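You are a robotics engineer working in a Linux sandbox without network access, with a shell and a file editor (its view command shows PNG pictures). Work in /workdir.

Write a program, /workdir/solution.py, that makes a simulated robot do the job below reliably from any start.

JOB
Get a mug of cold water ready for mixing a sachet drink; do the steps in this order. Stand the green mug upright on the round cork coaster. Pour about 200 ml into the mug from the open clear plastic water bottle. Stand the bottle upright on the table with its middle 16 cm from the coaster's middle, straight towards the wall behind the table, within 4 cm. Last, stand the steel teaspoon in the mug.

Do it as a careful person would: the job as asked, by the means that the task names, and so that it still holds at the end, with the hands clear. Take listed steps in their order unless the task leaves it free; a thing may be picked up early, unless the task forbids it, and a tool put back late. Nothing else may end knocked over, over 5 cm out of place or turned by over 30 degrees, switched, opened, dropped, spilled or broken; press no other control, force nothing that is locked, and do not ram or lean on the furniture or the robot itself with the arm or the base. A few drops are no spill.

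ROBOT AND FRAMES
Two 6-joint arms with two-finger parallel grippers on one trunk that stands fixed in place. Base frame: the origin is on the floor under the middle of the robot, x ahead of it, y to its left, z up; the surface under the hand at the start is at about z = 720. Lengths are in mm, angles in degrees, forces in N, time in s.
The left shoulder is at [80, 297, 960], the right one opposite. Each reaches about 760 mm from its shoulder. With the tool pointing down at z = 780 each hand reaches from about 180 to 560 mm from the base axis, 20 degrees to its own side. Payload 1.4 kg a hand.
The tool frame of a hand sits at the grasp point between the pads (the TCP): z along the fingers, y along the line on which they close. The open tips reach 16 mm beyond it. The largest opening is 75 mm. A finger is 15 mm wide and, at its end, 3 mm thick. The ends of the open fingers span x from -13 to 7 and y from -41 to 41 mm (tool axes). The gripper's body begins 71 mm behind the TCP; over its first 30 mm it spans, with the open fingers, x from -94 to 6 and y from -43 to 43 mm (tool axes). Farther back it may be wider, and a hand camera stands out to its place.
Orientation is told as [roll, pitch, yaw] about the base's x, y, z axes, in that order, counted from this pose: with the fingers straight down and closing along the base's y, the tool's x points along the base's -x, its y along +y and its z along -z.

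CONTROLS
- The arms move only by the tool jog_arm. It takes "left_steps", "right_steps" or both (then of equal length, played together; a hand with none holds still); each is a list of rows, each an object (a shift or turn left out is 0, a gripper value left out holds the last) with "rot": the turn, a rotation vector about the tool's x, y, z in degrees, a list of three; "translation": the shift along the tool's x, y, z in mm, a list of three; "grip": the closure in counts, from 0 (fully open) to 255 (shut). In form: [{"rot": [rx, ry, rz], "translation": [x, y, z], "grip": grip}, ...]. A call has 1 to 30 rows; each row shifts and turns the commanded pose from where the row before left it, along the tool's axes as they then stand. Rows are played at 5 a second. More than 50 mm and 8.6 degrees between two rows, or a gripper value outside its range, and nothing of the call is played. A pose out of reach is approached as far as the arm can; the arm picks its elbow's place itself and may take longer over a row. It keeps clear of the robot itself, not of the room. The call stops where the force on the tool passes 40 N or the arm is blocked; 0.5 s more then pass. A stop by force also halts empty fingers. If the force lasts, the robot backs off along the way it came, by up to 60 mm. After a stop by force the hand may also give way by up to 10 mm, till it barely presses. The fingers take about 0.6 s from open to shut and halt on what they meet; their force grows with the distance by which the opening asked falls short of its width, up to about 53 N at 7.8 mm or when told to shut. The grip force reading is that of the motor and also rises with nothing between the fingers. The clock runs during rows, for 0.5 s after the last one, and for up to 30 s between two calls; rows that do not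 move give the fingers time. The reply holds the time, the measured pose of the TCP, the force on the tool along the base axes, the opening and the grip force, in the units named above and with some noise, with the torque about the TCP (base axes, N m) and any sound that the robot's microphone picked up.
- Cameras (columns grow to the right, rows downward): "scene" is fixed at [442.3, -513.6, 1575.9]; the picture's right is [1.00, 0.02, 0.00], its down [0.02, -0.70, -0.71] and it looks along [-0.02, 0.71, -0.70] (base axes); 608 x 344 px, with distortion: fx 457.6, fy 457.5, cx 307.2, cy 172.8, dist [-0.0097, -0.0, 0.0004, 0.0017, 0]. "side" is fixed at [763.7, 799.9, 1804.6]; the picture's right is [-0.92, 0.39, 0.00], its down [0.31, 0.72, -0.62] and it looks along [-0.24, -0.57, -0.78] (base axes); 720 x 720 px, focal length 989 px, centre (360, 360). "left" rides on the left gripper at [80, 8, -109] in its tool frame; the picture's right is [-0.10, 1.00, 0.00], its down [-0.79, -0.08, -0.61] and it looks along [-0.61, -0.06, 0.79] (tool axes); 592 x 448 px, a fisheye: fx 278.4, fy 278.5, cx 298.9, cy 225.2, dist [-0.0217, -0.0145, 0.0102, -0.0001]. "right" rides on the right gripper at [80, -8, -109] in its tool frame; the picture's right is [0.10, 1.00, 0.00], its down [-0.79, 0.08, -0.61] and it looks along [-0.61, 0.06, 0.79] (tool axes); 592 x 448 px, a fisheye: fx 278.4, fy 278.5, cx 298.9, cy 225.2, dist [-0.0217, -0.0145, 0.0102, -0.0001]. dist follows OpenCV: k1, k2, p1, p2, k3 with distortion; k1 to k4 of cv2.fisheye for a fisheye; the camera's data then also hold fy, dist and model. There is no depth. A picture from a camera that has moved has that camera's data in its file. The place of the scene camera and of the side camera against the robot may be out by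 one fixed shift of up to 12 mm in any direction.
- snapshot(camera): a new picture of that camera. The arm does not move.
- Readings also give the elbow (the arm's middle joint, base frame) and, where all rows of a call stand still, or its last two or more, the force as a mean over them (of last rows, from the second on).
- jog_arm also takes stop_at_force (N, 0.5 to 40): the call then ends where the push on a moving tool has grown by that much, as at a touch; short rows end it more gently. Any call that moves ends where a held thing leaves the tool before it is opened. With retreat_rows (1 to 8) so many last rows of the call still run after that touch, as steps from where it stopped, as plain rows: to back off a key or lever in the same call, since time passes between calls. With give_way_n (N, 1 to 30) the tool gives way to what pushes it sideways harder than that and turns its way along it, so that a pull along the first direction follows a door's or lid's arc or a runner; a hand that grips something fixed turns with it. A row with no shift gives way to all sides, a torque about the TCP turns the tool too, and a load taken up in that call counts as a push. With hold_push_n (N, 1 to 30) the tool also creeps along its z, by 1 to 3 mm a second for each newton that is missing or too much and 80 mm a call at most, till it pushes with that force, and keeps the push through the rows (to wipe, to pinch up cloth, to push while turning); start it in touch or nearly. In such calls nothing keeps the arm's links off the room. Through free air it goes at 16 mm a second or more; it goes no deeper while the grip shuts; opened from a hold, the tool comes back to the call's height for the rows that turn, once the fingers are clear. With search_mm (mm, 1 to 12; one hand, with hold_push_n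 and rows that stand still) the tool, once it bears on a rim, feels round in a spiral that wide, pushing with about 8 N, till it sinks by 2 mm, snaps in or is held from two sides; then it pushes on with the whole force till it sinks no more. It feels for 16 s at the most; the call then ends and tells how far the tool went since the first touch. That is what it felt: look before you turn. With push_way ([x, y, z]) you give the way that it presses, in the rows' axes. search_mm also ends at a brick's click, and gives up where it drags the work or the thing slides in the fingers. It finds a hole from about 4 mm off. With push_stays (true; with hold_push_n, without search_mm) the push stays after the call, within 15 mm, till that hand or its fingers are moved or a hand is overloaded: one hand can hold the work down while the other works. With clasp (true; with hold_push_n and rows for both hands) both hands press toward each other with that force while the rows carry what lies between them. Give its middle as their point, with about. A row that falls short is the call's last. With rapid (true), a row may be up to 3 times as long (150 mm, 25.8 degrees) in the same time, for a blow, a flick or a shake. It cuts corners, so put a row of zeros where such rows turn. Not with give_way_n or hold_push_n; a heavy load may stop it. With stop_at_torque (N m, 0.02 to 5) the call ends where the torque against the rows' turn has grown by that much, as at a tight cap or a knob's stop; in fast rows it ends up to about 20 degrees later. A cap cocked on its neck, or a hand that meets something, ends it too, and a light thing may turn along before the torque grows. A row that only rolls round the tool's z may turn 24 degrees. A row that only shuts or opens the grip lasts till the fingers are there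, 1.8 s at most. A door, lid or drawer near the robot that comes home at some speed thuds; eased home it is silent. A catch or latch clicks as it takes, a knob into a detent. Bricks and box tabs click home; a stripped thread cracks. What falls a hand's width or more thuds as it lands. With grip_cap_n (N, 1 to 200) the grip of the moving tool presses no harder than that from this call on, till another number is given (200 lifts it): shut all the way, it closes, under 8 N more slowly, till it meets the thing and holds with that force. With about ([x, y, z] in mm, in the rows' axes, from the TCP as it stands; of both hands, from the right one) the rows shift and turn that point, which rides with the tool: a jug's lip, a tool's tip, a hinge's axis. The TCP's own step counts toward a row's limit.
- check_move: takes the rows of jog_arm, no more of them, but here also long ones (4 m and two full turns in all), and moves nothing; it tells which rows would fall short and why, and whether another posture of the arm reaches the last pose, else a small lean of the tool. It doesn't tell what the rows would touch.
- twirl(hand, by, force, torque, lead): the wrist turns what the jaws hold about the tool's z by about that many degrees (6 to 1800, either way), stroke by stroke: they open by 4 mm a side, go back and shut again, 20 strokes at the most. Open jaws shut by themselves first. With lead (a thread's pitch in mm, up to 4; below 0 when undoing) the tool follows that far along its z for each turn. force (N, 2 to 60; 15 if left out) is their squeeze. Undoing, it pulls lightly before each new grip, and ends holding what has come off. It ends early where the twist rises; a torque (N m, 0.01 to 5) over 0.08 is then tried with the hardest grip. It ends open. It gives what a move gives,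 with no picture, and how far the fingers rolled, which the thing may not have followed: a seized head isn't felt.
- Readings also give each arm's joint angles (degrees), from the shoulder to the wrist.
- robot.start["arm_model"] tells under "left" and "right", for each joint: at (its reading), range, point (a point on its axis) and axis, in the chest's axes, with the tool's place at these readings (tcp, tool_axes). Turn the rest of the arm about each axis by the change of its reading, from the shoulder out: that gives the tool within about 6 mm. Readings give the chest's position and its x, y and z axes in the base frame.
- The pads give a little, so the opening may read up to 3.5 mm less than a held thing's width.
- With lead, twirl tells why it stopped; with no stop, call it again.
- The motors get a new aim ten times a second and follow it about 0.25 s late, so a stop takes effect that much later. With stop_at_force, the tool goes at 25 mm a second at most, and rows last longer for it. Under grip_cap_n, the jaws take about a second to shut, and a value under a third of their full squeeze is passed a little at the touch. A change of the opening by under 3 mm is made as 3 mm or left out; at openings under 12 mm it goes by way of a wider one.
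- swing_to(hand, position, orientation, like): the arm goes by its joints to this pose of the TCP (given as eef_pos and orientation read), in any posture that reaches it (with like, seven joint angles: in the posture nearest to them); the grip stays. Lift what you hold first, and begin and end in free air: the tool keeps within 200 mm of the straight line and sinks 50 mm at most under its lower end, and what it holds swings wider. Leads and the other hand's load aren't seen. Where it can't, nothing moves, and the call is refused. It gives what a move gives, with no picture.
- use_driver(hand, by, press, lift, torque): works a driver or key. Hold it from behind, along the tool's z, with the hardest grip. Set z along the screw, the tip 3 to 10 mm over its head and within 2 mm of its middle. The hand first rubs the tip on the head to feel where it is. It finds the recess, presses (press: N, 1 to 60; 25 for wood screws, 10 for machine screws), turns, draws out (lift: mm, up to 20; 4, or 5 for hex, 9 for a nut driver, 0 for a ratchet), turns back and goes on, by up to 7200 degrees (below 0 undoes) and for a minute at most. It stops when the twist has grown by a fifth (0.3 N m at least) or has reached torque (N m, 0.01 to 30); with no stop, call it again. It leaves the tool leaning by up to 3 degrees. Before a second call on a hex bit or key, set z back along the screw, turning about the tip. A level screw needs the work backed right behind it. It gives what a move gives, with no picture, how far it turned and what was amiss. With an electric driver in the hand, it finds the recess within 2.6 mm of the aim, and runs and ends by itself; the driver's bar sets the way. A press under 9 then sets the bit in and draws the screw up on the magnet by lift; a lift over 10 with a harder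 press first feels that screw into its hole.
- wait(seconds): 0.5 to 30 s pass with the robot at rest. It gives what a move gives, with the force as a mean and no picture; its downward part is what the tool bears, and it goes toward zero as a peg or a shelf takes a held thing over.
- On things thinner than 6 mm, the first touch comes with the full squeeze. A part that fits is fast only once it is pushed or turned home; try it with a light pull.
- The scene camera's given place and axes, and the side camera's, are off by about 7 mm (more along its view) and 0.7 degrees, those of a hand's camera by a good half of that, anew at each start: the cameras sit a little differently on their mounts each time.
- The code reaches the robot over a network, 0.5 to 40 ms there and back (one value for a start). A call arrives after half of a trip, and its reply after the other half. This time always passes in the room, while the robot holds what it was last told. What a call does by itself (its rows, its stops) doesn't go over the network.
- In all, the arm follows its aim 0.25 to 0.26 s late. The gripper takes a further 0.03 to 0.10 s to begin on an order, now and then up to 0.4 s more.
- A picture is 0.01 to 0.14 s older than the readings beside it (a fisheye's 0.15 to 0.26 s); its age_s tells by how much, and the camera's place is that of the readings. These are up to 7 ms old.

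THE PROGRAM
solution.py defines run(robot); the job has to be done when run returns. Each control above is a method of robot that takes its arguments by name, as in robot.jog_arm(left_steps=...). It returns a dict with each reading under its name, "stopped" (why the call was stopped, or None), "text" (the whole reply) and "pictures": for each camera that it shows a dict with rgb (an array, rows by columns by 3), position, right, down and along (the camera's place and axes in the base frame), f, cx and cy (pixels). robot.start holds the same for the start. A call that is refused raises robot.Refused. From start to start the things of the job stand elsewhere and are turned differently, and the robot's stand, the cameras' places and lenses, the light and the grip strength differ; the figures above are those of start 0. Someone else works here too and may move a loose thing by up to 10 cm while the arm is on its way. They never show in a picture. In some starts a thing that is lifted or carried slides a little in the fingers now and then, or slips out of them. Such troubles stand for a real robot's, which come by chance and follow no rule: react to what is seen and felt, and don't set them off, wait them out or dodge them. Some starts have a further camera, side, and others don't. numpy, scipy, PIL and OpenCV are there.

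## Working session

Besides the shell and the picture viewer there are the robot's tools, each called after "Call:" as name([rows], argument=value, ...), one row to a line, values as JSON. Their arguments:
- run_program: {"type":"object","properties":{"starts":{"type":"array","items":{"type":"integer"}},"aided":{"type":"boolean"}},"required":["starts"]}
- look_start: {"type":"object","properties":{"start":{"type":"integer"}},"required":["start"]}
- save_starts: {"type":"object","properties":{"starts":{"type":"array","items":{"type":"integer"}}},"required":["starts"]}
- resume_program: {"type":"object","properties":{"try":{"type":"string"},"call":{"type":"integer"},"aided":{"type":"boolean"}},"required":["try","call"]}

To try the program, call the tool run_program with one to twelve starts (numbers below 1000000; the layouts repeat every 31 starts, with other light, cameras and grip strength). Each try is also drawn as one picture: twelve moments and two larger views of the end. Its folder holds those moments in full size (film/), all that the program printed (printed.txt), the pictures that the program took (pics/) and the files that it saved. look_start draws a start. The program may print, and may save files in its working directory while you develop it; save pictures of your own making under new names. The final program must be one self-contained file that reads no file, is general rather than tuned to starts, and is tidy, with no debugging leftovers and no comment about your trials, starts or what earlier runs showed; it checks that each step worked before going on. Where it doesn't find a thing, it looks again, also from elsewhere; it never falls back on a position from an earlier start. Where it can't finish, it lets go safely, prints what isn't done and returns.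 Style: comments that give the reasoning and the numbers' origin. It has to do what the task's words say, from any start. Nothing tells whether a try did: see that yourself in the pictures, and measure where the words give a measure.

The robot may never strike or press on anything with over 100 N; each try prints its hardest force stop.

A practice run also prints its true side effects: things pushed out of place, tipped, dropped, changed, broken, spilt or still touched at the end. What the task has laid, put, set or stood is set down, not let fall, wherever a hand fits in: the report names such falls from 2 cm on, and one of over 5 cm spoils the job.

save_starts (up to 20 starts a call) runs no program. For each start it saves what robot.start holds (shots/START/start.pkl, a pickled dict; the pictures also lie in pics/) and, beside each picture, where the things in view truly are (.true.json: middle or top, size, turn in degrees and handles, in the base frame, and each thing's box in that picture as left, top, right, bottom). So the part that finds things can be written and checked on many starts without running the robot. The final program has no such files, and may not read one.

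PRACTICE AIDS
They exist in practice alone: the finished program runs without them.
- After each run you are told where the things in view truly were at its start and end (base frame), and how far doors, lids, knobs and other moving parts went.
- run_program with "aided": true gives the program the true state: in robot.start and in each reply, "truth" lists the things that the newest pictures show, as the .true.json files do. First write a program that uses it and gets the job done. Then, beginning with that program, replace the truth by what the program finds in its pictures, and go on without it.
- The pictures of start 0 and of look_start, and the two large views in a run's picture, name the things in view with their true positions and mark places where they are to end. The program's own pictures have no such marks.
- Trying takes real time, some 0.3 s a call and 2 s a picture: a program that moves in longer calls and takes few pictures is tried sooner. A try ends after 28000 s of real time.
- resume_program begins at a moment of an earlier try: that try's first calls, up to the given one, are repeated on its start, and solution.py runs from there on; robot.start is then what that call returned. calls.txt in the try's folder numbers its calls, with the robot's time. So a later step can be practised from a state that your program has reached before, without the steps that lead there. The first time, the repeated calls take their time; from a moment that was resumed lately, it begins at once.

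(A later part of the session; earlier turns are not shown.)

```bash
cd /workdir/dev; cat parts/50_see* parts/60_plan*
```

```text
# -------------------------------------------------------------------------- things
# A thing is found by trying poses for it and seeing how well its marks then fall on the
# pictures. Marks are (stain, points, the way into the stain, two ways out of it).

FINE = 2.5     # the narrowest gap over which a contrast is taken
CLOSE = 250.0  # within this distance a pixel is under a millimetre wide


def hoop(radius, z, half_span=180, count=16):
    """Points on a level circle, evenly to both sides of +x."""
    return radius * heading(np.linspace(-half_span, half_span, 2 * count + 1)[1::2]) + z * UP


def edge(stain, points, outward):
    """Marks for where a stain ends."""
    return stain, *np.broadcast_arrays(points, -outward, outward, outward)


def stripe(stain, points, across):
    """Marks for a thin line of a stain."""
    return stain, *np.broadcast_arrays(points, 0, 2 * across, -2 * across)


def border(stain, points, outward):
    """Marks for a thin line of a stain that may go on to one side."""
    return stain, *np.broadcast_arrays(points, 0, 2 * outward, 2 * outward)


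def flanks(radius, heights):
    """Points and normals on both sides of a cylinder seen from +x; a near eye grazes it at about 80 degrees."""
    angles, z = grid([-80, 80], heights)
    return radius * heading(angles) + np.outer(z, UP), heading(angles)


class Thing:
    """One of the job's things. Its frame has z up and its origin where it stands.

    facing: marks that look the same from all sides, given for an eye towards +x
    fixed: marks that turn with the thing
    close, gripped: what takes the place of `facing` from close by, and between the fingers
    solids: upright cylinders (x, radius, height) that cover it where it stands
    clear: the clarity from which it counts as seen
    bleed: the pixels by which a bright background eats into its stain
    balls, corners: balls (x, y, z, radius) and points that cover it in a hand
    """

    def __init__(self, name, mass, solids, balls, corners, facing, fixed=(), close=(), gripped=(),
                 clear=0.3, bleed=0.0):
        self.name, self.mass, self.clear, self.bleed = name, mass, clear, bleed
        self.solids = np.array(solids, float)
        self.facing, self.fixed, self.close, self.gripped = facing, fixed, close or facing, gripped or facing
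        self.balls = np.vstack([balls, np.pad(np.concatenate(corners), ((0, 0), (0, 1)))])
        self.middle = [0, 0, 0.4 * self.solids[0, 2]]
        self.pose = None

    @property
    def place(self):
        return self.pose[:3, 3]

    def balls_at(self, pose):
        return np.column_stack([apply(pose, self.balls[:, :3]), self.balls[:, 3]])

    def contrasts(self, view, poses, gap, turned=True):
        """For each pose, each mark's contrast over `gap` mm to both sides; NaN where it is not in sight.

        A gap wider than the finest also widens thin lines, so that a coarse search does not step over them.
        """
        eye = np.einsum("nji,nj->ni", poses[:, :3, :3], view.eye - poses[:, :3, 3])
        distance = np.median(norm(eye - self.middle))
        facing = self.gripped if view.held is self else self.close if distance < CLOSE else self.facing
        groups = [(facing, poses @ turn("z", bearing(eye))), (self.fixed if turned else (), poses)]
        found, pixel = [], distance / view.focal[0]
        for marks, frames in groups:
            for stain, points, *ways in marks:
                spread = 0 if ways[0].any() else int(min((gap - FINE) / pixel, 12))
                points = points + ways[0] * self.bleed * pixel
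                inside, *outside = (view.sample(view.stain(stain, spread), apply(frames, points + gap * way))
                                    for way in ways)
                found.append(inside - np.maximum(*outside))
        return np.concatenate(found, 1)

    def ranked(self, views, poses, gap, turned=True):
        """The poses, those that suit the views best first."""
        scores = sum(np.nansum(self.contrasts(view, poses, gap, turned), 1) for view in views)
        return poses[np.argsort(-scores, kind="stable")]

    def clarity(self, views, pose):
        """The marks' mean contrast in the best sixth of the views; a view counts as showing half of them at least."""
        found = [self.contrasts(view, pose[None], 3.5) for view in views]
        means = sorted(np.nansum(marks) / max(np.isfinite(marks).sum(), marks.size / 2) for marks in found)
        return np.mean(means[-len(views) // 6:])

    def polish(self, views, pose, nudges):
        """Climbs to the best pose near this one; nudges(step) gives the changes that are allowed."""
        for step in (4.0, 2.0, 1.0, 0.5):
            for _ in range(8):
                last, pose = pose, self.ranked(views, pose @ nudges(step), FINE + 0.75 * (step - 0.5))[0]
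                if np.array_equal(last, pose):
                    break
        return pose

    def search(self, views, xs, ys, level):
        """The best upright pose over this grid, and its clarity.

        From close by, a tall thing's size tells its distance, so its height is left free
        too: that takes up the few millimetres by which the hand's own height is out.
        """
        poses = shift(*grid(xs, ys, [level]))
        nearest = min(norm(poses[:, :3, 3].mean(0) + self.middle - view.eye) for view in views)
        rises = [0, -1, 1] if nearest < CLOSE and self.solids[0, 2] > 50 and len(views) == 1 else [0]

        def nudges(step):
            x, y, z, yaw = step * np.array(grid([0, -1, 1], [0, -1, 1], rises, [0, -1, 1] if self.fixed else [0]))
            return shift(x, y, z) @ turn("z", yaw)

        poses = self.ranked(views, (poses[:, None] @ shift(z=5.0 * np.array(rises))).reshape(-1, 4, 4), 6.0, False)
        if self.fixed:
            poses = self.ranked(views, (poses[:60, None] @ turn("z", np.arange(0, 360, 4))).reshape(-1, 4, 4), 5.0)
        pose = self.polish(views, poses[0], nudges)
        return pose, self.clarity(views, pose)


# The sizes below were measured on pictures of the things.

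MUG_RADIUS, MUG_HEIGHT, MUG_BORE, MUG_FLOOR = 39.0, 95.0, 35.0, 6.0
COASTER_HEIGHT = 6.0
BOTTLE_HEIGHT = 213.0


def make_mug():
    ear = np.array([[50, 0, 79], [62, 0, 75], [70, 0, 63], [71, 0, 50], [67, 0, 36], [59, 0, 23], [50, 0, 16]], float)
    return Thing("mug", 0.34, [(0, 39, 95), (58, 19, 85)],
                 [(0, 0, 48, 39), (58, 0, 35, 19), (58, 0, 65, 19)], [hoop(39, 0, count=10), hoop(39, 95, count=10)],
                 facing=[edge("green", *flanks(39.3, np.arange(12, 90, 10))),
                         edge("green", hoop(38, 95.3, 70, 10), unit(hoop(-0.7, 1, 70, 10))),
                         edge("green", hoop(38, 1.5, 60, 6), unit(hoop(1, -1, 60, 6)))],
                 fixed=[stripe("green", ear, 1.6 * unit(ear - [42, 0, 50])), stripe("green", ear, 1.6 * heading(90))],
                 bleed=1.5)


def make_coaster():
    return Thing("coaster", 0.01, [(0, 50, 6)], [(0, 0, 3, 3)], [hoop(50, 0)],
                 facing=[edge("cork", hoop(50, 4, count=24), hoop(1, 0, count=24))], clear=0.18)


def make_bottle():
    # The label (65 to 113 mm) has a navy line along both edges; the neck has a yellow ring.
    # From afar the label shows against the table. From close by the wall is behind it, but
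    # the lines are sharp. The fingers squeeze the bottle 8 % narrower.
    ring = stripe("yellow", hoop(15, 201, 80, 12), UP)
    lines = [stripe("ink", hoop(32, 112.5, 65, 12), 0.7 * UP), border("ink", hoop(32, 66.5, 65, 4), -UP),
             border("blue", hoop(32, 66.5, 65, 8), -UP), stripe("outline", *flanks(32, np.arange(20, 112, 10)))]
    return Thing("bottle", 0.4, [(0, 32, 145), (0, 24, 175), (0, 16, 213)],
                 [(0, 0, z, 32) for z in (32, 55, 80, 105, 128)] + [(0, 0, 155, 24), (0, 0, 178, 16), (0, 0, 199, 16)],
                 [hoop(31, 0, count=10), hoop(13, 213, count=6)],
                 facing=[ring, edge("grey", *flanks(31, np.arange(68, 112, 5))), stripe("ink", hoop(32, 112.5, 55, 4), UP),
                         border("ink", hoop(32, 66.5, 55, 4), -UP), border("blue", hoop(32, 66.5, 55, 4), -UP)],
                 close=[ring, *lines], gripped=[(stain, points * [1, 0.92, 1], *ways) for stain, points, *ways in lines],
                 clear=0.25)


def make_spoon():
    # The origin is under the bowl's middle. The handle falls from the neck to the table.
    bowl = hoop(1, 0)
    handle = np.column_stack([np.linspace(-32, -112, 17), np.zeros(17), np.linspace(12, -1, 17).clip(1.5)])
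    return Thing("spoon", 0.02, [(0, 22, 14), (-45, 22, 13), (-92, 25, 6)],
                 [(0, 0, 10, 10), (-40, 0, 10, 4)], [hoop(1, 10, count=8) * [23, 15, 1], [(-117, 0, 1)]],
                 facing=[edge("grey", hoop(17, 9, count=8), hoop(1, 0, count=8))],
                 fixed=[edge("grey", bowl * [22, 14, 0] + 10 * UP, bowl), stripe("grey", handle, 1.3 * heading(90)),
                        edge("grey", np.tile([-117, 0, 1.5], (2, 1)), heading(180))], clear=0.55)


def learn_wood(arm, views):
    """Takes the table's tints as this arm's camera sees them."""
    table = np.column_stack(grid(np.arange(330, 700, 10), np.arange(-350, 350, 10), [TABLE_Z]))
    arm.wood = np.nanmedian([view.sample(view.tints + view.blind[..., None], table[None])[0] for view in views if view.arm is arm], (0, 1))


def is_bare(views, points):
    """Tells for points at the table's height whether most views show plain wood there."""
    strays = np.array([norm(view.sample(view.tints + view.blind[..., None], points) - view.arm.wood) for view in views])
    return (strays < 0.15).sum(0) > 2 * (strays >= 0.15).sum(0)


# ------------------------------------------------------------------------ planning
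# The arm is covered with balls (x, y, z, radius) and the room with upright cylinders
# (x, y, radius, top). The hand's sizes were measured on pictures of it.

FINGER = [(16, -8, 3), (0, -22, 6), (-25, -42, 14), (-40, -62, 21), (-52, -94, 26)]  # z, back edge, thickness
HAND_BODY = [(x, y, -72, 15) for x in (-79, -44, -9) for y in (-45, 0, 45)] + [
    (-44, 0, -110, 32), (-44, 0, -150, 32), (-44, 0, -190, 36), (10, 0, -119, 10), (35, 0, -119, 10),
    (60, 0, -119, 10), (88, 0, -116, 23)]  # palm, motor, camera stalk, camera
LINK_BALLS = {2: [(0, 0, 0, 50), (80, 0, 50, 45), (160, 0, 60, 42), (245, 0, 60, 45)],
              4: [(0, 0, 0, 42), (70, 0, 0, 46)]}  # by the joint's index
SHELF = (-9810, 0, 10000, 895)  # the slab under the shoulders ends at x = 190
SAFE = 25.0                     # more room than this is worth nothing


def finger_points(width):
    return np.array([(x, side * (max(width, 1) / 2 + y), z) for z, back, thickness in FINGER
                     for x in np.linspace(back, 7, 2 + (7 - back) // 35) for y in (0, thickness) for side in (-1, 1)])


def cover(arm, q, width, held=()):
    """The centres and radii of the balls that cover an arm in postures q, and of those that it holds."""
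    frames = chain(arm.side, q)
    tool_balls = np.vstack([np.pad(finger_points(width), ((0, 0), (0, 1))), HAND_BODY, np.reshape(held, (-1, 4))])
    groups = [(frames[i], np.array(balls, float)) for i, balls in LINK_BALLS.items()] + [(frames[-1], tool_balls)]
    return (np.concatenate([apply(arm.base @ frame, balls[:, :3]) for frame, balls in groups], -2),
            np.concatenate([balls[:, 3] for _, balls in groups]))


def solids_of(thing, pose=None):
    pose = thing.pose if pose is None else pose
    x, radius, height = thing.solids.T
    return np.column_stack([apply(pose, np.outer(x, [1, 0, 0]))[:, :2], radius, pose[2, 3] + height])


def slack(arm, q):
    """How many degrees the postures are from a joint's limit or a stretched elbow; below 0 if out of reach."""
    readings = q - arm.offsets
    to_limit = np.minimum(readings - LIMITS[:, 0], LIMITS[:, 1] - readings).min(-1)
    return np.nan_to_num(np.minimum(to_limit - 3, q[..., 2] - ELBOW_STRAIGHT - 12), nan=-99)


def room(arm, q, solids, width, held=()):
    """The least distance of the arm and what it holds from the table, the solids and the other arm."""
    result = np.full(q.shape[:-1], -99.0)
    usable = slack(arm, q) > 0
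    centres, radii = cover(arm, q[usable], width, held)
    gaps = centres[..., 2] - TABLE_Z
    for x, y, radius, top in [*solids, SHELF]:
        beside, above = np.hypot(centres[..., 0] - x, centres[..., 1] - y) - radius, centres[..., 2] - top
        outside = np.hypot(beside.clip(0), above.clip(0))
        gaps = np.minimum(gaps, np.where(outside > 0, outside, np.maximum(beside, above)))
    other = arm.other
    for posture in (other.joints, *other.intended):
        others, other_radii = cover(other, posture, other.width, other.held_balls())
        between = (cdist(centres.reshape(-1, 3), others) - other_radii).min(1).reshape(gaps.shape)
        gaps = np.minimum(gaps, between - 15)  # the arms' errors add up, hence 15 mm more
    result[usable] = (gaps - radii).min(-1)
    return result


def in_sight(eyes, points, centres, radii):
    """For each eye, the share of the points that none of the balls hides."""
    ways = (points - eyes[:, None])[:, :, None]
    offsets = centres - eyes[:, None, None]
    along = ((offsets * ways).sum(-1) / (ways * ways).sum(-1)).clip(0, 1)
    return (norm(offsets - along[..., None] * ways) > np.maximum(radii, 12)).all(-1).mean(-1)


def merit(arm, poses, solids, width, held=()):
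    """Rates ways of doing a thing, each a row of poses, by their worst; below 0 is no way."""
    q = arm.inverse(poses)
    space, free = room(arm, q, solids, width, held).min(-1), slack(arm, q).min(-1)
    twist = norm(q[..., 4:] - [90, 0]).max(-1)  # a straight wrist is the best calibrated
    return np.where(space > 5, 10 + np.minimum(space, SAFE) + 0.7 * np.minimum(free, 15) - 0.04 * twist, -1e3)


def route(arm, goal, solids, start=None, upright=False):
    """Postures that lead clear of everything to the goal pose, or None.

    The plain way turns all joints evenly, or keeps what is held upright. It is lifted
    and bent aside as little as will do; a load is kept low, in case it should slip.
    """
    start = arm.pose if start is None else start
    if upright:
        plain = straight(start, goal, count=24)
    else:
        plain = arm.forward(np.linspace(arm.inverse(start), arm.inverse(goal), 25)[1:])
    plain = np.concatenate([[start] * 8, plain, [goal] * 8])
    rise = np.r_[np.arange(8) / 7, np.ones(24), np.arange(8)[::-1] / 8]
    bow = np.r_[np.zeros(8), np.sin(np.linspace(0, np.pi, 25)[1:]).clip(0) ** 0.8, np.zeros(8)]
    x, y, z = grid([0, -60, -130, -200, 60], [0, -70, 70, -150, 150], [0, 25, 70, 130, 220])
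    costs = 0.05 * np.hypot(x, y) + (0.3 if upright else 0.05) * z
    best_cost, best = np.inf, None
    for batch in np.array_split(np.argsort(costs), 12):
        if costs[batch[0]] > best_cost:
            break
        q = arm.inverse(shift(np.outer(x[batch], bow), np.outer(y[batch], bow), np.outer(z[batch], rise)) @ plain)
        space = room(arm, q, solids, arm.width, arm.held_balls())
        # Neither end need have more room than it has; in between, a tight spot counts heavily.
        ends = np.minimum(space[:, 0], space[:, -1])
        sound = (space.min(1) > np.minimum(ends - 1, 10)) & (ends > -99) & (abs(np.diff(q, axis=1)).max((1, 2)) < 25)
        total = np.where(sound, costs[batch] + 0.3 * ((1.5 * SAFE - space).clip(0) ** 2).mean(1), np.inf)
        if total.min() < best_cost:
            best_cost, best = total.min(), q[total.argmin()]
    return best
```

```bash
cd /workdir/dev; cat parts/70_hand* parts/80_job*
```

```text
# ----------------------------------------------------------------------- handling

HEADINGS = np.arange(-180, 180, 7.5)
CARRY_HEIGHT = 22.0  # clears the spoon and a bottle's cap, and is no great fall
MOVED = 12.0         # the cameras agree better than this; a thing that is further off has been moved


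def pitched(degrees):
    """The tool pointing down, then tipped towards +x; its camera is underneath."""
    return turn("y", -degrees) @ DOWN


def all_round(place):
    return shift(*place) @ turn("z", HEADINGS)


def best_first(scores):
    order = np.argsort(-scores)
    return order[scores[order] > 0]


class Workplace:
    """The arms and the things, and the moves that all steps are made of."""

    def __init__(self, robot):
        self.arms = left, right = Arm(robot, "left"), Arm(robot, "right")
        left.other, right.other = right, left
        self.things = make_coaster(), make_mug(), make_bottle(), make_spoon()
        self.coaster, self.mug, self.bottle, self.spoon = self.things
        self.overview, self.backdrop = [], None

    def begin(self):
        views = self.overview = survey(self.arms)
        for arm in self.arms:
            learn_wood(arm, views)
        self.take_stock(views)
        # Other things stand further back. They are not looked for; the arms keep out of there.
        far = max(self.coaster.place[0] + 160, *(thing.place[0] for thing in self.things)) + 75
        self.backdrop = (far + 1e4, 0, 1e4, TABLE_Z + 240)

    def take_stock(self, views):
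        """Finds all things, wherever on the table they stand."""
        for thing in self.things:
            thing.pose, _ = thing.search(views, np.arange(230, 800, 7), np.arange(-500, 550, 7), TABLE_Z)
            if not self.spot(thing, views, reach=10):
                raise Trouble(f"the {thing.name} is not to be seen")
            print(thing.name, thing.place, bearing(thing.pose[:3, 0]))

    def tour(self):
        """Pictures from round the table; both hands are parked before and after."""
        views = []
        for arm in self.arms:
            for posture in SURVEY[::2]:
                arm.move(arm.swing(posture))
                views.append(arm.look())
        return views

    def on_coaster(self, within):
        return norm((self.mug.place - self.coaster.place)[:2]) < within

    def spot(self, thing, views, reach=130):
        """Looks for a thing round where it was; tells whether it is there."""
        steps = np.arange(-reach, reach + 1, 5)
        level = TABLE_Z + COASTER_HEIGHT * (thing is self.mug and self.on_coaster(50))
        pose, clarity = thing.search(views, thing.place[0] + steps, thing.place[1] + steps, level)
        print("spot", thing.name, views[0].arm.name, pose[:3, 3] - thing.place, round(bearing(pose[:3, 0])), round(clarity, 2))
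        if clarity > thing.clear:
            # A single picture may hide the mug's handle, or leave open whether it is in front or behind.
            if thing is self.mug and len(views) == 1 and norm(turn_vector(inv(thing.pose) @ pose)) > 25:
                pose = shift(*(pose[:3, 3] - thing.place)) @ thing.pose
            thing.pose = pose
        return clarity > thing.clear

    def confirm(self, thing, arm, reach=130):
        """Makes sure with an arm's camera that a thing is still in its place, and takes that place more exactly."""
        was = thing.place
        if not self.spot(thing, [arm.look()], reach) or norm(thing.place - was) > MOVED:
            raise Trouble(f"the {thing.name} is not where it was")

    def solids(self, *but):
        """What stands about, but for these things and those in a hand."""
        but = [*but, *(arm.held for arm in self.arms)]
        return np.vstack([solids_of(thing) for thing in self.things if thing not in but] + [self.backdrop])

    def travel(self, arm, goals, within=1.5):
        """Goes to the first of the goal poses that a way leads to; tells which that was."""
        for index, goal in enumerate(goals[:12]):
            path = route(arm, goal, self.solids(), upright=arm.held in (self.mug, self.bottle))
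            if path is not None:
                arm.move(path, 120 if arm.held else 200, within)
                return index
        raise Trouble(f"no clear way for the {arm.name} hand")

    def park(self, arm):
        if abs(arm.joints - PARK).max() > 6:
            self.travel(arm, [arm.forward(PARK)], within=None)

    def watch(self, thing, busy, poses, rises=(40, 50, 60)):
        """Has the idle hand look at a thing, clear of the poses that the busy hand is about to take.

        If the thing does not show, the hand tries from other sides.
        """
        arm, (_, radius, height) = busy.other, thing.solids[0]
        target = thing.place + height * UP
        way, spin, distance, rise = grid(np.arange(-180, 180, 15), [0, -35, 35, -70, 70], [270, 330, 400, 480], rises)
        # The fingers stand in the middle of the picture, so the target is held 22 degrees beside them.
        hands = (shift(*target) @ turn("z", way) @ turn("y", rise - 90) @ turn("z", spin)
                 @ shift(z=distance) @ pitched(22 - 37.6) @ shift(*-arm.mount[:3, 3]))
        reachable = slack(arm, arm.inverse(hands)) > 0
        hands, way, distance, rise = hands[reachable], way[reachable], distance[reachable], rise[reachable]
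        busy.intended = busy.inverse(poses)
        scores = merit(arm, hands[:, None], self.solids(), OPENING) - 0.05 * (distance - 270)
        standing = [other.balls_at(other.pose) for other in self.things if other not in (thing, busy.held)]
        busy.intended, postures = [], (busy.joints, busy.intended[-1])
        for posture in postures:
            centres, radii = cover(busy, posture, busy.width, busy.held_balls())
            balls = np.vstack([np.column_stack([centres, radii]), *standing])
            scores += 25 * in_sight((hands @ arm.mount)[:, :3, 3], target + hoop(radius, 0, count=4), balls[:, :3], balls[:, 3])
        for _ in range(3):
            order = best_first(scores)
            k = order[self.travel(arm, hands[order], within=None)]
            print("watch", way[k], distance[k], rise[k], scores[k])
            was = thing.place
            if self.spot(thing, [arm.look()]):
                if norm((thing.place - was)[:2]) > MOVED:
                    raise Trouble(f"the {thing.name} has been moved")
                return
            scores[abs((way - way[k] + 180) % 360 - 180) < 40] = -1
        raise Trouble(f"the {thing.name} is not to be seen")

    def feel_hold(self, arm):
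        """Finds how the held thing now lies between the pads."""
        thing, view = arm.held, arm.look()

        def nudges(step):
            x, z, tip = grid(*[[0, -step, step]] * 3)
            return inv(arm.in_hand) @ shift(x, 0, z) @ turn("y", 0.6 * tip) @ arm.in_hand

        pose = thing.polish([view], view.tool @ arm.in_hand, nudges)
        change = inv(view.tool) @ pose @ inv(arm.in_hand)
        print("hold", thing.name, change[:3, 3], turn_vector(change)[1].round(1), round(thing.clarity([view], pose), 2), arm.width)

    def pick(self, thing, plan, opening, force, widths, press=0.0):
        """Takes a thing by the best of plan's (score, arm, grasp pose, pose to come from)."""
        options = sorted((option for option in plan if option[0] > 0), key=lambda option: -option[0])
        if not options:
            raise Trouble(f"no way to take hold of the {thing.name}")
        arm = options[0][1]
        options = [option for option in options if option[1] is arm]
        _, _, grasp, start = options[self.travel(arm, [option[3] for option in options])]
        print(thing.name, arm.name, options[0][0], arm.inverse(grasp), (inv(thing.pose) @ grasp)[:3, 2])
        grip, retreat = inv(thing.pose) @ grasp, inv(grasp) @ start
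        self.confirm(thing, arm)
        arm.opening, arm.retreat = opening, retreat
        arm.grip(opening)
        arm.move(arm.line(thing.pose @ grip @ retreat, shift(z=2 * press) @ thing.pose @ grip), 60, within=1.0)
        self.confirm(thing, arm, reach=15)
        if press:
            arm.move(arm.line(shift(z=-press) @ thing.pose @ grip), 20)
        else:
            arm.move(arm.line(thing.pose @ grip), 20, within=1.5)
        print("at grasp", (inv(thing.pose @ grip) @ arm.pose)[:3, 3], (arm.pose - thing.pose @ grip)[2, 3], arm.read("contact_force"))
        arm.grip(0, force)
        print("closed", arm.width, arm.read("finger_force"), (inv(thing.pose @ grip) @ arm.pose)[:3, 3])
        if not widths[0] < arm.width < widths[1]:
            raise Trouble(f"the fingers did not close on the {thing.name} as they should")
        arm.held, arm.borne = thing, 0.0
        self.spot(thing, [arm.look()], reach=10)
        arm.in_hand = inv(arm.pose) @ thing.pose
        print("in grip", (inv(thing.pose) @ arm.pose @ inv(grip))[:3, 3], (arm.in_hand @ grip)[:3, 3])
        self.feel_hold(arm)
        lift = arm.line(shift(z=CARRY_HEIGHT) @ arm.pose)
        arm.bear(1.0, lift[0] / 2 + arm.joints / 2)
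        arm.move(lift, 40, within=2.0)
        self.feel_hold(arm)
        return arm

    def let_go(self, arm):
        """Opens the fingers and backs off the way they came."""
        arm.held, arm.trim = None, 0 * arm.trim
        arm.grip(arm.opening)
        arm.move(arm.line(arm.pose @ arm.retreat), 60)
        arm.retreat = None
        arm.grip(OPENING)

    def carry(self, arm, place):
        """Brings the held thing over a place, turned as suits the arm; gives its pose to be."""
        poses = all_round(place)
        tools = poses @ inv(arm.in_hand)
        above, solids = shift(z=CARRY_HEIGHT) @ tools, self.solids()
        scores = np.minimum(merit(arm, np.stack([tools, tools @ arm.retreat], 1), solids, arm.opening),
                            merit(arm, above[:, None], solids, arm.width, arm.held_balls()))
        order = best_first(scores + 6 - 0.03 * norm(turn_vector(inv(arm.pose) @ tools)))
        return poses[order[self.travel(arm, above[order])]]

    def set_down(self, arm, pose):
        """Lowers the held thing to a pose, hands over its weight and lets go."""
        thing = arm.held
        self.feel_hold(arm)
        tool = pose @ inv(arm.in_hand)
        arm.move(arm.line(shift(z=8) @ tool), 40, within=1.0)
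        arm.move(arm.line(shift(z=1) @ tool), 20)
        print("down", (arm.pose @ arm.in_hand - pose)[:3, 3], arm.read("contact_force"))
        arm.bear(0.0, arm.inverse(shift(z=-1) @ tool))
        print("down", (arm.pose @ arm.in_hand - pose)[:3, 3], arm.read("contact_force"))
        thing.pose = pose
        self.let_go(arm)
        self.confirm(thing, arm)


# ------------------------------------------------------------------------ the job

# The more the hand is pitched, the longer the chord that a finger cuts in the mug, so the
# less deep it goes. (pitch, the TCP's depth under the rim, its lead that centres the chord)
RIM_GRIPS = [(25, 15, -2), (38, 12, 0), (50, 9, 2), (62, 6, 4)]

def spoon_grip(along, flip, pitch, lean):
    """The tool in the spoon's frame, its tips on the table beside the handle; flip 180 has the camera over the bowl."""
    low = 16 * np.cos(np.radians(pitch)) + 7.5 * np.sin(np.radians(abs(pitch)))  # the tips' lowest corner
    return shift(along) @ turn("x", lean) @ shift(z=low) @ turn("z", flip) @ pitched(pitch)


# Each grip comes with what it costs: leaning sideways lifts one fingertip off the thin handle.
# With the first kind the fingers clear the mug's rim by 9 mm or more. The second kind only
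# has to move the spoon, so it takes the handle where that arches highest.
DIPPING_GRIPS = [(spoon_grip(-84, flip, pitch, lean), 0.8 * abs(lean))
                 for flip, pitch in [(180, -20), (180, -10), (180, 0), (0, 34), (0, 28)] for lean in (0, -8, 8)]
SHIFTING_GRIPS = [(spoon_grip(-52, flip, pitch, lean), 0.8 * abs(lean))
                  for flip in (0, 180) for pitch in (-20, 0, 18, 34) for lean in (0, -12, 12, -24, 24)]


def water_left(tilt):
    """What stays in the bottle at a tilt: all that lies lower than its lip."""
    z = np.arange(3.5, BOTTLE_HEIGHT)
    radius = np.interp(z, [137, 190], [31.5, 11.5])
    level = (((BOTTLE_HEIGHT - z) / np.tan(np.radians(tilt)) - 11.5) / radius).clip(-1, 1)
    return (radius ** 2 * (np.arccos(-level) + level * np.sqrt(1 - level ** 2))).sum() / 1000


def tilt_for(water):
    tilts = np.arange(100, 40, -0.5)
    return np.interp(water, [water_left(tilt) for tilt in tilts], tilts)


class Job(Workplace):

    def mug_goal(self):
        return self.coaster.place + COASTER_HEIGHT * UP

    def plan_mug(self):
        """The mug is wider than the jaws open, so they pinch its wall, from above."""
        body = solids_of(self.mug)
        body[0, 3] -= 60  # one finger goes inside
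        others, lifts = self.solids(self.mug), shift(z=np.array([0.0, 50.0]))
        for arm, (pitch, depth, ahead), side in itertools.product(self.arms, RIM_GRIPS, (-1, 1)):
            grip = shift(ahead, 35 * side, MUG_HEIGHT - depth) @ pitched(pitch)
            picks, puts = (lifts @ (all_round(place) @ grip)[:, None] for place in (self.mug.place, self.mug_goal()))
            turns = abs((HEADINGS[:, None] - HEADINGS + 180) % 360 - 180)
            then = (merit(arm, puts, others, 48) - 0.04 * turns).max(1)
            scores = np.minimum(merit(arm, picks, np.vstack([others, body]), 48), then) - 0.1 * pitch + 10
            yield from ((score, arm, *poses) for score, poses in zip(scores, picks))

    def place_mug(self):
        arm = self.pick(self.mug, self.plan_mug(), 48, 200, (1.5, 20))
        pose = self.carry(arm, self.mug_goal())
        self.watch(self.coaster, arm, pose @ inv(arm.in_hand) @ [arm.retreat, np.eye(4)], rises=(30, 40, 50))
        pose[:3, 3] = self.mug_goal()
        self.set_down(arm, pose)
        self.spot(self.mug, [arm.other.look()])
        print("off coaster", self.mug.place - self.coaster.place)

    def bottle_goal(self):
        return self.coaster.place + [160, 0, 0]

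    def pouring(self, way, spin, tilt):
        """The bottle's pose as it is tilted towards the heading `way`, turned by `spin` about its axis."""
        cos, sin = np.cos(np.radians(tilt)), np.sin(np.radians(tilt))
        back = 12 + 1.6 * np.maximum(45 - tilt, 0)
        up = np.maximum(MUG_HEIGHT + 22 + 0.7 * np.maximum(85 - tilt, 0), BOTTLE_HEIGHT * cos + 19 * sin + CARRY_HEIGHT)
        return (shift(*self.mug.place) @ turn("z", way) @ shift(-back, 0, up)
                @ turn("y", tilt) @ shift(-13, 0, -BOTTLE_HEIGHT) @ turn("z", spin))

    def pouring_merits(self, arm, grip):
        way, spin = grid(np.arange(-180, 180, 15), [-60, -45, -30, 30, 45, 60])
        poses = self.pouring(way[:, None], spin[:, None], np.array([0, 20, 40, 55, 72, 84, 96.0])) @ grip
        return way, spin, merit(arm, poses, self.solids(self.bottle), 64, self.bottle.balls_at(inv(grip)))

    def plan_bottle(self):
        others, backs = self.solids(self.bottle), shift(np.array([0.0, -40.0, -75.0]))
        grip = shift(-4, 0, 100) @ pitched(75)
        for arm in self.arms:
            picks, puts = (all_round(place)[:, None] @ backs @ grip for place in (self.bottle.place, self.bottle_goal()))
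            later = min(merit(arm, puts, others, OPENING).max(), self.pouring_merits(arm, grip)[2].max() + 10)
            scores = merit(arm, picks, others, OPENING)
            scores = np.minimum(scores, later) + 0.1 * scores - arm.side
            yield from ((score, arm, poses[0], poses[-1]) for score, poses in zip(scores, picks))

    def pour(self):
        arm = self.pick(self.bottle, self.plan_bottle(), OPENING, 25, (50, 70))
        arm.in_hand = arm.in_hand @ turn("z", bearing(inv(arm.in_hand)[:3, 2]))
        grip = inv(arm.in_hand)
        way, spin, scores = self.pouring_merits(arm, grip)
        starts = self.pouring(way, spin, 0 * way) @ grip
        order = best_first(scores + 8 - 0.02 * norm(turn_vector(inv(arm.pose) @ starts)) - 0.01 * norm(starts[:, :3, 3] - arm.pose[:3, 3]))
        k = order[self.travel(arm, starts[order])]
        full = self.bottle.mass = arm.weigh()
        print("pour", way[k], spin[k], scores[k], full, arm.trim)
        self.watch(self.mug, arm, self.pouring(way[k], spin[k], np.array([20, 40, 60, 96, 84.0])) @ grip, rises=(52, 60, 68))

        def tilt(a, b, speed):
            arm.move(arm.inverse(self.pouring(way[k], spin[k], np.linspace(a, b, 2 + int(abs(b - a) / 2))[1:]) @ grip), speed, within=1.5)

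        TAG[0] = "pour"
        poured, lag = 0, 0
        for _ in range(4):
            self.feel_hold(arm)
            left = 1000 * full - 22 - poured
            first, last = tilt_for(left) - 8, tilt_for(left - min(200 - poured, 130)) + lag
            tilt(0, first, 100)
            arm.other.look()
            a = first
            for b in np.linspace(first + 6, last, 4):
                tilt(a, b, 20)
                a = b
                arm.reply = arm.robot.wait(seconds=3)
                arm.other.look()
            reached = np.degrees(np.arccos((arm.pose @ arm.in_hand)[2, 2]))
            tilt(last, first, 60)
            arm.reply = arm.robot.wait(seconds=1)
            tilt(first, 0, 100)
            self.bottle.mass = arm.weigh()
            arm.weigh()
            arm.trim = 0 * arm.trim
            arm.other.look()
            poured = 1000 * (full - self.bottle.mass)
            lag = np.clip(last - tilt_for(1000 * self.bottle.mass - 22), -4, lag + 4)
            print("round", first, last, reached, "poured", poured, "lag", lag)
            if poured > 170:
                break
        TAG[0] = "after"
        self.park(arm.other)
        self.stand_bottle(arm)

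    def stand_bottle(self, arm):
        self.set_down(arm, self.carry(arm, self.bottle_goal()))
        print("bottle off", self.bottle.place - self.bottle_goal())

    def dipping(self, heights):
        """The spoon's poses, bowl down and leaning 15 degrees, with its tip so high over the mug's floor."""
        return (all_round(self.mug.place)[:, None] @ shift(14, 0, MUG_FLOOR + np.array(heights))
                @ turn("y", 90 - 15) @ shift(-22.5, 0, -10))

    def dipping_merits(self, arm, grip):
        body = solids_of(self.mug)
        body[0, 3] -= 25  # the fingertips go inside
        poses = self.dipping([6, 60, 115]) @ grip
        poses = np.concatenate([poses, poses[:, :1] @ shift(z=-50)], 1)
        return merit(arm, poses, np.vstack([self.solids(self.mug, self.spoon), body]), 22)

    def pinching_merits(self, arm, tools):
        """The fingertips are meant to touch the table, so the room is judged a little higher up."""
        scores = merit(arm, shift(z=np.array([15.0, 60.0])) @ tools[..., None, :, :], self.solids(self.spoon), 30)
        return np.where(slack(arm, arm.inverse(tools)) > 0, scores, -1e3)

    def plan_spoon(self, grips):
        for arm, (grip, cost) in itertools.product(self.arms, grips):
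            tool = self.spoon.pose @ grip
            score = self.pinching_merits(arm, tool[None])[0]
            if score > 0 and grips is DIPPING_GRIPS:
                score = min(score, self.dipping_merits(arm, grip).max() + 5)
            yield score - cost, arm, tool, shift(z=60) @ tool

    def handy_spoon_poses(self, arm):
        """Poses on bare table where the held spoon can be laid and then be taken for dipping, the best first."""
        x, y, yaw = grid(np.arange(300, 600, 50), np.arange(-350, 450, 50), np.arange(-180, 180, 30))
        poses = shift(x, y, TABLE_Z) @ turn("z", yaw) @ shift(47)
        around = apply(poses, np.column_stack(grid(np.arange(-145, 60, 25), [-40, 0, 40], [0])))
        gaps = [norm(around[..., :2] - solid[:2]) - solid[2] for solid in self.solids()]
        poses = poses[is_bare(self.overview, around).all(1) & (np.min(gaps, (0, 2)) > 0)]
        again = [self.pinching_merits(taker, poses @ grip) for taker in self.arms for grip, cost in DIPPING_GRIPS
                 if not cost and self.dipping_merits(taker, grip).max() > 0]
        scores = np.minimum(self.pinching_merits(arm, poses @ inv(arm.in_hand)), np.max(again, 0, initial=-1e3))
        return poses[best_first(scores - 0.03 * norm(poses[:, :3, 3] - self.spoon.place))]

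    def pick_spoon(self):
        """Takes the spoon in a grip fit for dipping; if it lies badly for that, it is first laid elsewhere."""
        plan = list(self.plan_spoon(DIPPING_GRIPS))
        if max(option[0] for option in plan) < 22:
            arm = self.pick(self.spoon, self.plan_spoon(SHIFTING_GRIPS), 30, 200, (1, 14), press=4)
            poses = self.handy_spoon_poses(arm)
            self.set_down(arm, poses[self.travel(arm, shift(z=CARRY_HEIGHT) @ poses @ inv(arm.in_hand))])
            self.park(arm)
            plan = self.plan_spoon(DIPPING_GRIPS)
        return self.pick(self.spoon, plan, 30, 200, (1, 14), press=4)

    def stand_spoon(self):
        arm = self.pick_spoon()
        grip = inv(arm.in_hand)
        order = best_first(self.dipping_merits(arm, grip) + 6 - 0.03 * norm(turn_vector(inv(arm.pose) @ self.dipping([115])[:, 0] @ grip)))
        k = order[self.travel(arm, self.dipping([115])[order, 0] @ grip)]
        self.watch(self.mug, arm, self.dipping([60, 6])[k] @ grip)
        self.feel_hold(arm)
        arm.move(arm.line(self.dipping([85])[k, 0] @ grip), 60, within=1.5)
        arm.other.look()
        arm.move(arm.line(self.dipping([6])[k, 0] @ grip), 40, within=1.5)
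        print("dipped", arm.read("contact_force"))
        arm.look()
        arm.other.look()
        arm.opening, arm.retreat = 22, shift(z=-50)
        self.let_go(arm)
        arm.look()
        arm.other.look()
```

```bash
cd /workdir/dev; cat hooks.py r1.py mk.sh build.py lab.py v10.py v12.py; ls ../runs
```

```text
import pickle, time
class Rec:
    def __init__(s,robot): s.r=robot; s.log=[]; s.Refused=robot.Refused; s.start=robot.start
    def __getattr__(s,n):
        def f(**k):
            o=getattr(s.r,n)(**k); s.log.append((n,k,o)); return o
        return f
VIEWS=[]
_vi=View.__init__
def _vi2(s,arm,pic):
    _vi(s,arm,pic); VIEWS.append(dict(name=arm.name,joints=s.joints,pic=pic,tag=TAG[0],width=arm.width,truth=arm.reply.get('truth'),clock=arm.reply['clock'],held=arm.held and arm.held.name,in_hand=arm.in_hand,things={t.name:t.pose for t in JOB[0].things} if JOB else {},other=(arm.other.held and arm.other.held.name,arm.other.pose@arm.other.in_hand) if hasattr(arm,'other') else None))
View.__init__=_vi2
TAG=['survey']; JOB=[]
def dump(robot,arms,**k):
    pickle.dump(dict(start=robot.start,views=VIEWS,calls=CALLS,arms={a.name:dict(offsets=a.offsets,mount=a.mount,base=a.base,field=getattr(a,'field',None)) for a in arms},
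      log=[(n,kk,{a:b for a,b in o.items() if a!='pictures'}) for n,kk,o in robot.log],**k),open('rec.pkl','wb'))
np.set_printoptions(precision=2,suppress=True,linewidth=200)
CALLS=[]
_ac=Arm.call
def _ac2(s,rows,**k):
    o=_ac(s,rows,**k)
    CALLS.append(dict(name=s.name,aim=inverse(s.side,s.aim),read=s.read('joint angles')[JOINTS],motion=s.motion.copy(),tau=torques(s.side,s.joints,s.load),trim=s.trim.copy(),n=len(rows),tag=TAG[0],held=s.held and s.held.name,pose=s.pose,in_hand=s.in_hand,force=s.read('contact_force'),stopped=o,clock=s.reply['clock'],width=s.width))
    if o: print('STOPPED',o)
    return o
Arm.call=_ac2
def peek(job,arm,target,combos):
    for d,rise,side in combos:
        way,spin=grid(side+np.arange(-60,61,10),[0,-35,35,-70,70])
        hands=(shift(*target)@turn("z",way)@turn("y",rise-90)@turn("z",spin)@shift(z=d)@pitched(22-37.6)@shift(*-arm.mount[:3,3]))
        order=best_first(merit(arm,hands[:,None],job.solids(),OPENING)-0.1*abs(way-side))
        try: job.travel(arm,hands[order],within=None); arm.look()
        except Trouble as t: print(t)
    job.park(arm)
def parkall(job):
    for arm in sorted(job.arms,key=lambda a:-a.pose[2,3]): job.park(arm)
def run(robot):
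    robot=Rec(robot); job=Job(robot); JOB.append(job)
    try:
        job.begin(); TAG[0]='mug'
        job.place_mug(); parkall(job); TAG[0]='peek0'
        L,R=job.arms
        peek(job,L,job.mug.place+95*UP,[(200,88,-30),(200,70,-30),(200,58,-30)]); peek(job,R,job.bottle.place+120*UP,[(300,45,0),(250,20,0)])
        TAG[0]='bottle'
        job.pour(); parkall(job); TAG[0]='peek1'
        peek(job,L,job.mug.place+95*UP,[(200,88,-30),(200,70,-30),(200,50,-30)]); peek(job,R,job.bottle.place+100*UP,[(300,55,20),(300,40,20),(250,20,20)])
        TAG[0]='spoon'
        job.stand_spoon(); parkall(job)
    finally: dump(robot,job.arms,things={t.name:t.pose for t in job.things})
#!/bin/bash
cd /workdir/dev; cat hooks.py $1 > /tmp/extra.py; python build.py /tmp/extra.py; python -c "import ast;ast.parse(open('/workdir/solution.py').read())"
import glob,sys
def source(extra=None):
    s=''.join(open(f).read() for f in sorted(glob.glob('/workdir/dev/parts/*.py')))
    if extra: s+='\n'+open(extra).read()
    return s.rstrip('\n')+'\n'
if __name__=='__main__':
    open('/workdir/solution.py','w').write(source(sys.argv[1] if len(sys.argv)>1 else None))
import pickle,glob,json,numpy as np,cv2,types,sys
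import build
S=types.ModuleType('S'); exec(compile(build.source(),'solution_src','exec'),S.__dict__)
globals().update({k:v for k,v in S.__dict__.items() if not k.startswith('__')})
np.set_printoptions(precision=2,suppress=True,linewidth=200)
class FA: pass
def rec(path):
    D=pickle.load(open(f'/workdir/runs/{path}/rec.pkl','rb')); arms={}
    for n,a in D['arms'].items():
        o=S.Arm.__new__(S.Arm); o.base=np.eye(4); o.held=None; o.__dict__.update(a); o.name=n; o.side=1 if n=='left' else -1; arms[n]=o
    V=[]
    for v in D['views']:
        a=arms[v['name']]; a.bent_joints=lambda v=v:v['joints']; a.reply={a.name+'_grip_width':v['width']}; w=S.View(a,v['pic']); w.tag=v['tag']; w.truth=tr(v['truth']); w.clock=v['clock']; w.extra=v; V.append(w)
    for a in arms.values(): S.learn_wood(a,[v for v in V if v.tag=='survey'])
    return D,arms,V
def tr(l):
    T={}
    for t in l or []: T.setdefault(t['name']+('_top' if 'top' in t else ''),t)
    return T
def mont(ims,cols,name='o.png'):
    ims=list(ims); h=max(i.shape[0] for i in ims); w=max(i.shape[1] for i in ims)
    ims=[np.pad(i if i.ndim==3 else np.dstack([i]*3),((0,h-i.shape[0]),(0,w-i.shape[1]),(0,0))) for i in ims]
    while len(ims)%cols: ims.append(np.zeros_like(ims[0]))
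    cv2.imwrite('/workdir/dev/'+name,np.vstack([np.hstack(ims[i:i+cols]) for i in range(0,len(ims),cols)])[:,:,::-1])
def line(im,uv,col=(255,0,0),closed=False): cv2.polylines(im,[np.int32(np.asarray(uv)*16)],closed,col,1,cv2.LINE_AA,4)
def label(im,t): cv2.putText(im,str(t),(4,16),0,0.5,(255,0,0),1,cv2.LINE_AA); return im
def circ(c,r,n=48): return np.asarray(c,float)+r*heading(np.linspace(0,360,n))
from lab import *
TH=dict(mug=make_mug(),coaster=make_coaster(),bottle=make_bottle(),spoon=make_spoon())
def draw(im,v,th,pose,col=(255,0,0),M=None):
    e=apply(inv(pose),[v.eye])[0]
    P=np.vstack([apply(pose@turn('z',bearing(e)),m[1]) for m in th.facing]+[apply(pose,m[1]) for m in th.fixed])
    U=v.pixels(P)
    if M is not None: U=U@M[:,:2].T+M[:,2]
    for u in U: cv2.circle(im,tuple(np.int32(u*16)),16,col,-1,cv2.LINE_AA,4)
def show(v,i='',more=(),mask=False):
    im=v.rgb.copy(); im=np.uint8((im*(190/np.percentile(im,97))).clip(0,255))
    if mask:
        for c in cv2.findContours(np.isfinite(v.blind).astype(np.uint8),cv2.RETR_LIST,cv2.CHAIN_APPROX_NONE)[0]: line(im,c[:,0],(0,255,255))
    if v.extra.get('held'): draw(im,v,TH[v.extra['held']],v.tool@v.extra['in_hand'])
    o=v.extra.get('other')
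    if o and o[0]: draw(im,v,TH[o[0]],o[1],(255,0,255))
    for n,p in v.extra.get('things',{}).items():
        if p is not None and n!=v.extra.get('held') and not(o and o[0]==n): draw(im,v,TH[n],p,(0,255,255))
    for n,p in more: draw(im,v,TH[n],p,(255,255,0))
    return label(im[::-1,::-1].copy(),f'{i} {v.tag} {v.arm.name} {v.clock:.0f}')
if __name__=='__main__':
    D,arms,V=rec(sys.argv[1]); idx=eval(sys.argv[2]) if len(sys.argv)>2 else range(22,len(V))
    mont([show(V[i],i) for i in idx if i<len(V)],3)
from lab import *
from v6 import zoom
def mz(v,i,size=300,curves=()):
    m=v.extra['things']['mug'][:3,3]; half=278*58/norm(v.eye-m-95*UP)
    im=zoom(v,m+88*UP,curves,half=half,z=size/2/half); im=np.uint8((im*(215/np.percentile(im,98))).clip(0,255))
    o=v.extra['other']; return label(im,f"{i} {v.tag} "+(f"{np.degrees(np.arccos(o[1][2,2])):.1f}" if o[0] else ''))
if __name__=='__main__':
    ims=[]
    for r,idx in zip(sys.argv[1::2],sys.argv[2::2]):
        D,arms,V=rec(r); ims+=[mz(V[i],i) for i in eval(idx)]
    mont(ims,6)
003_start0
004_start1
004_start10
004_start3
005_start1
005_start10
005_start3
005_start4
006_start1
007_start3
008_start1
008_start10
008_start17
008_start4
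009_start1
010_start1
011_start3
012_start3
013_start0
013_start3
014_start0
014_start3
```

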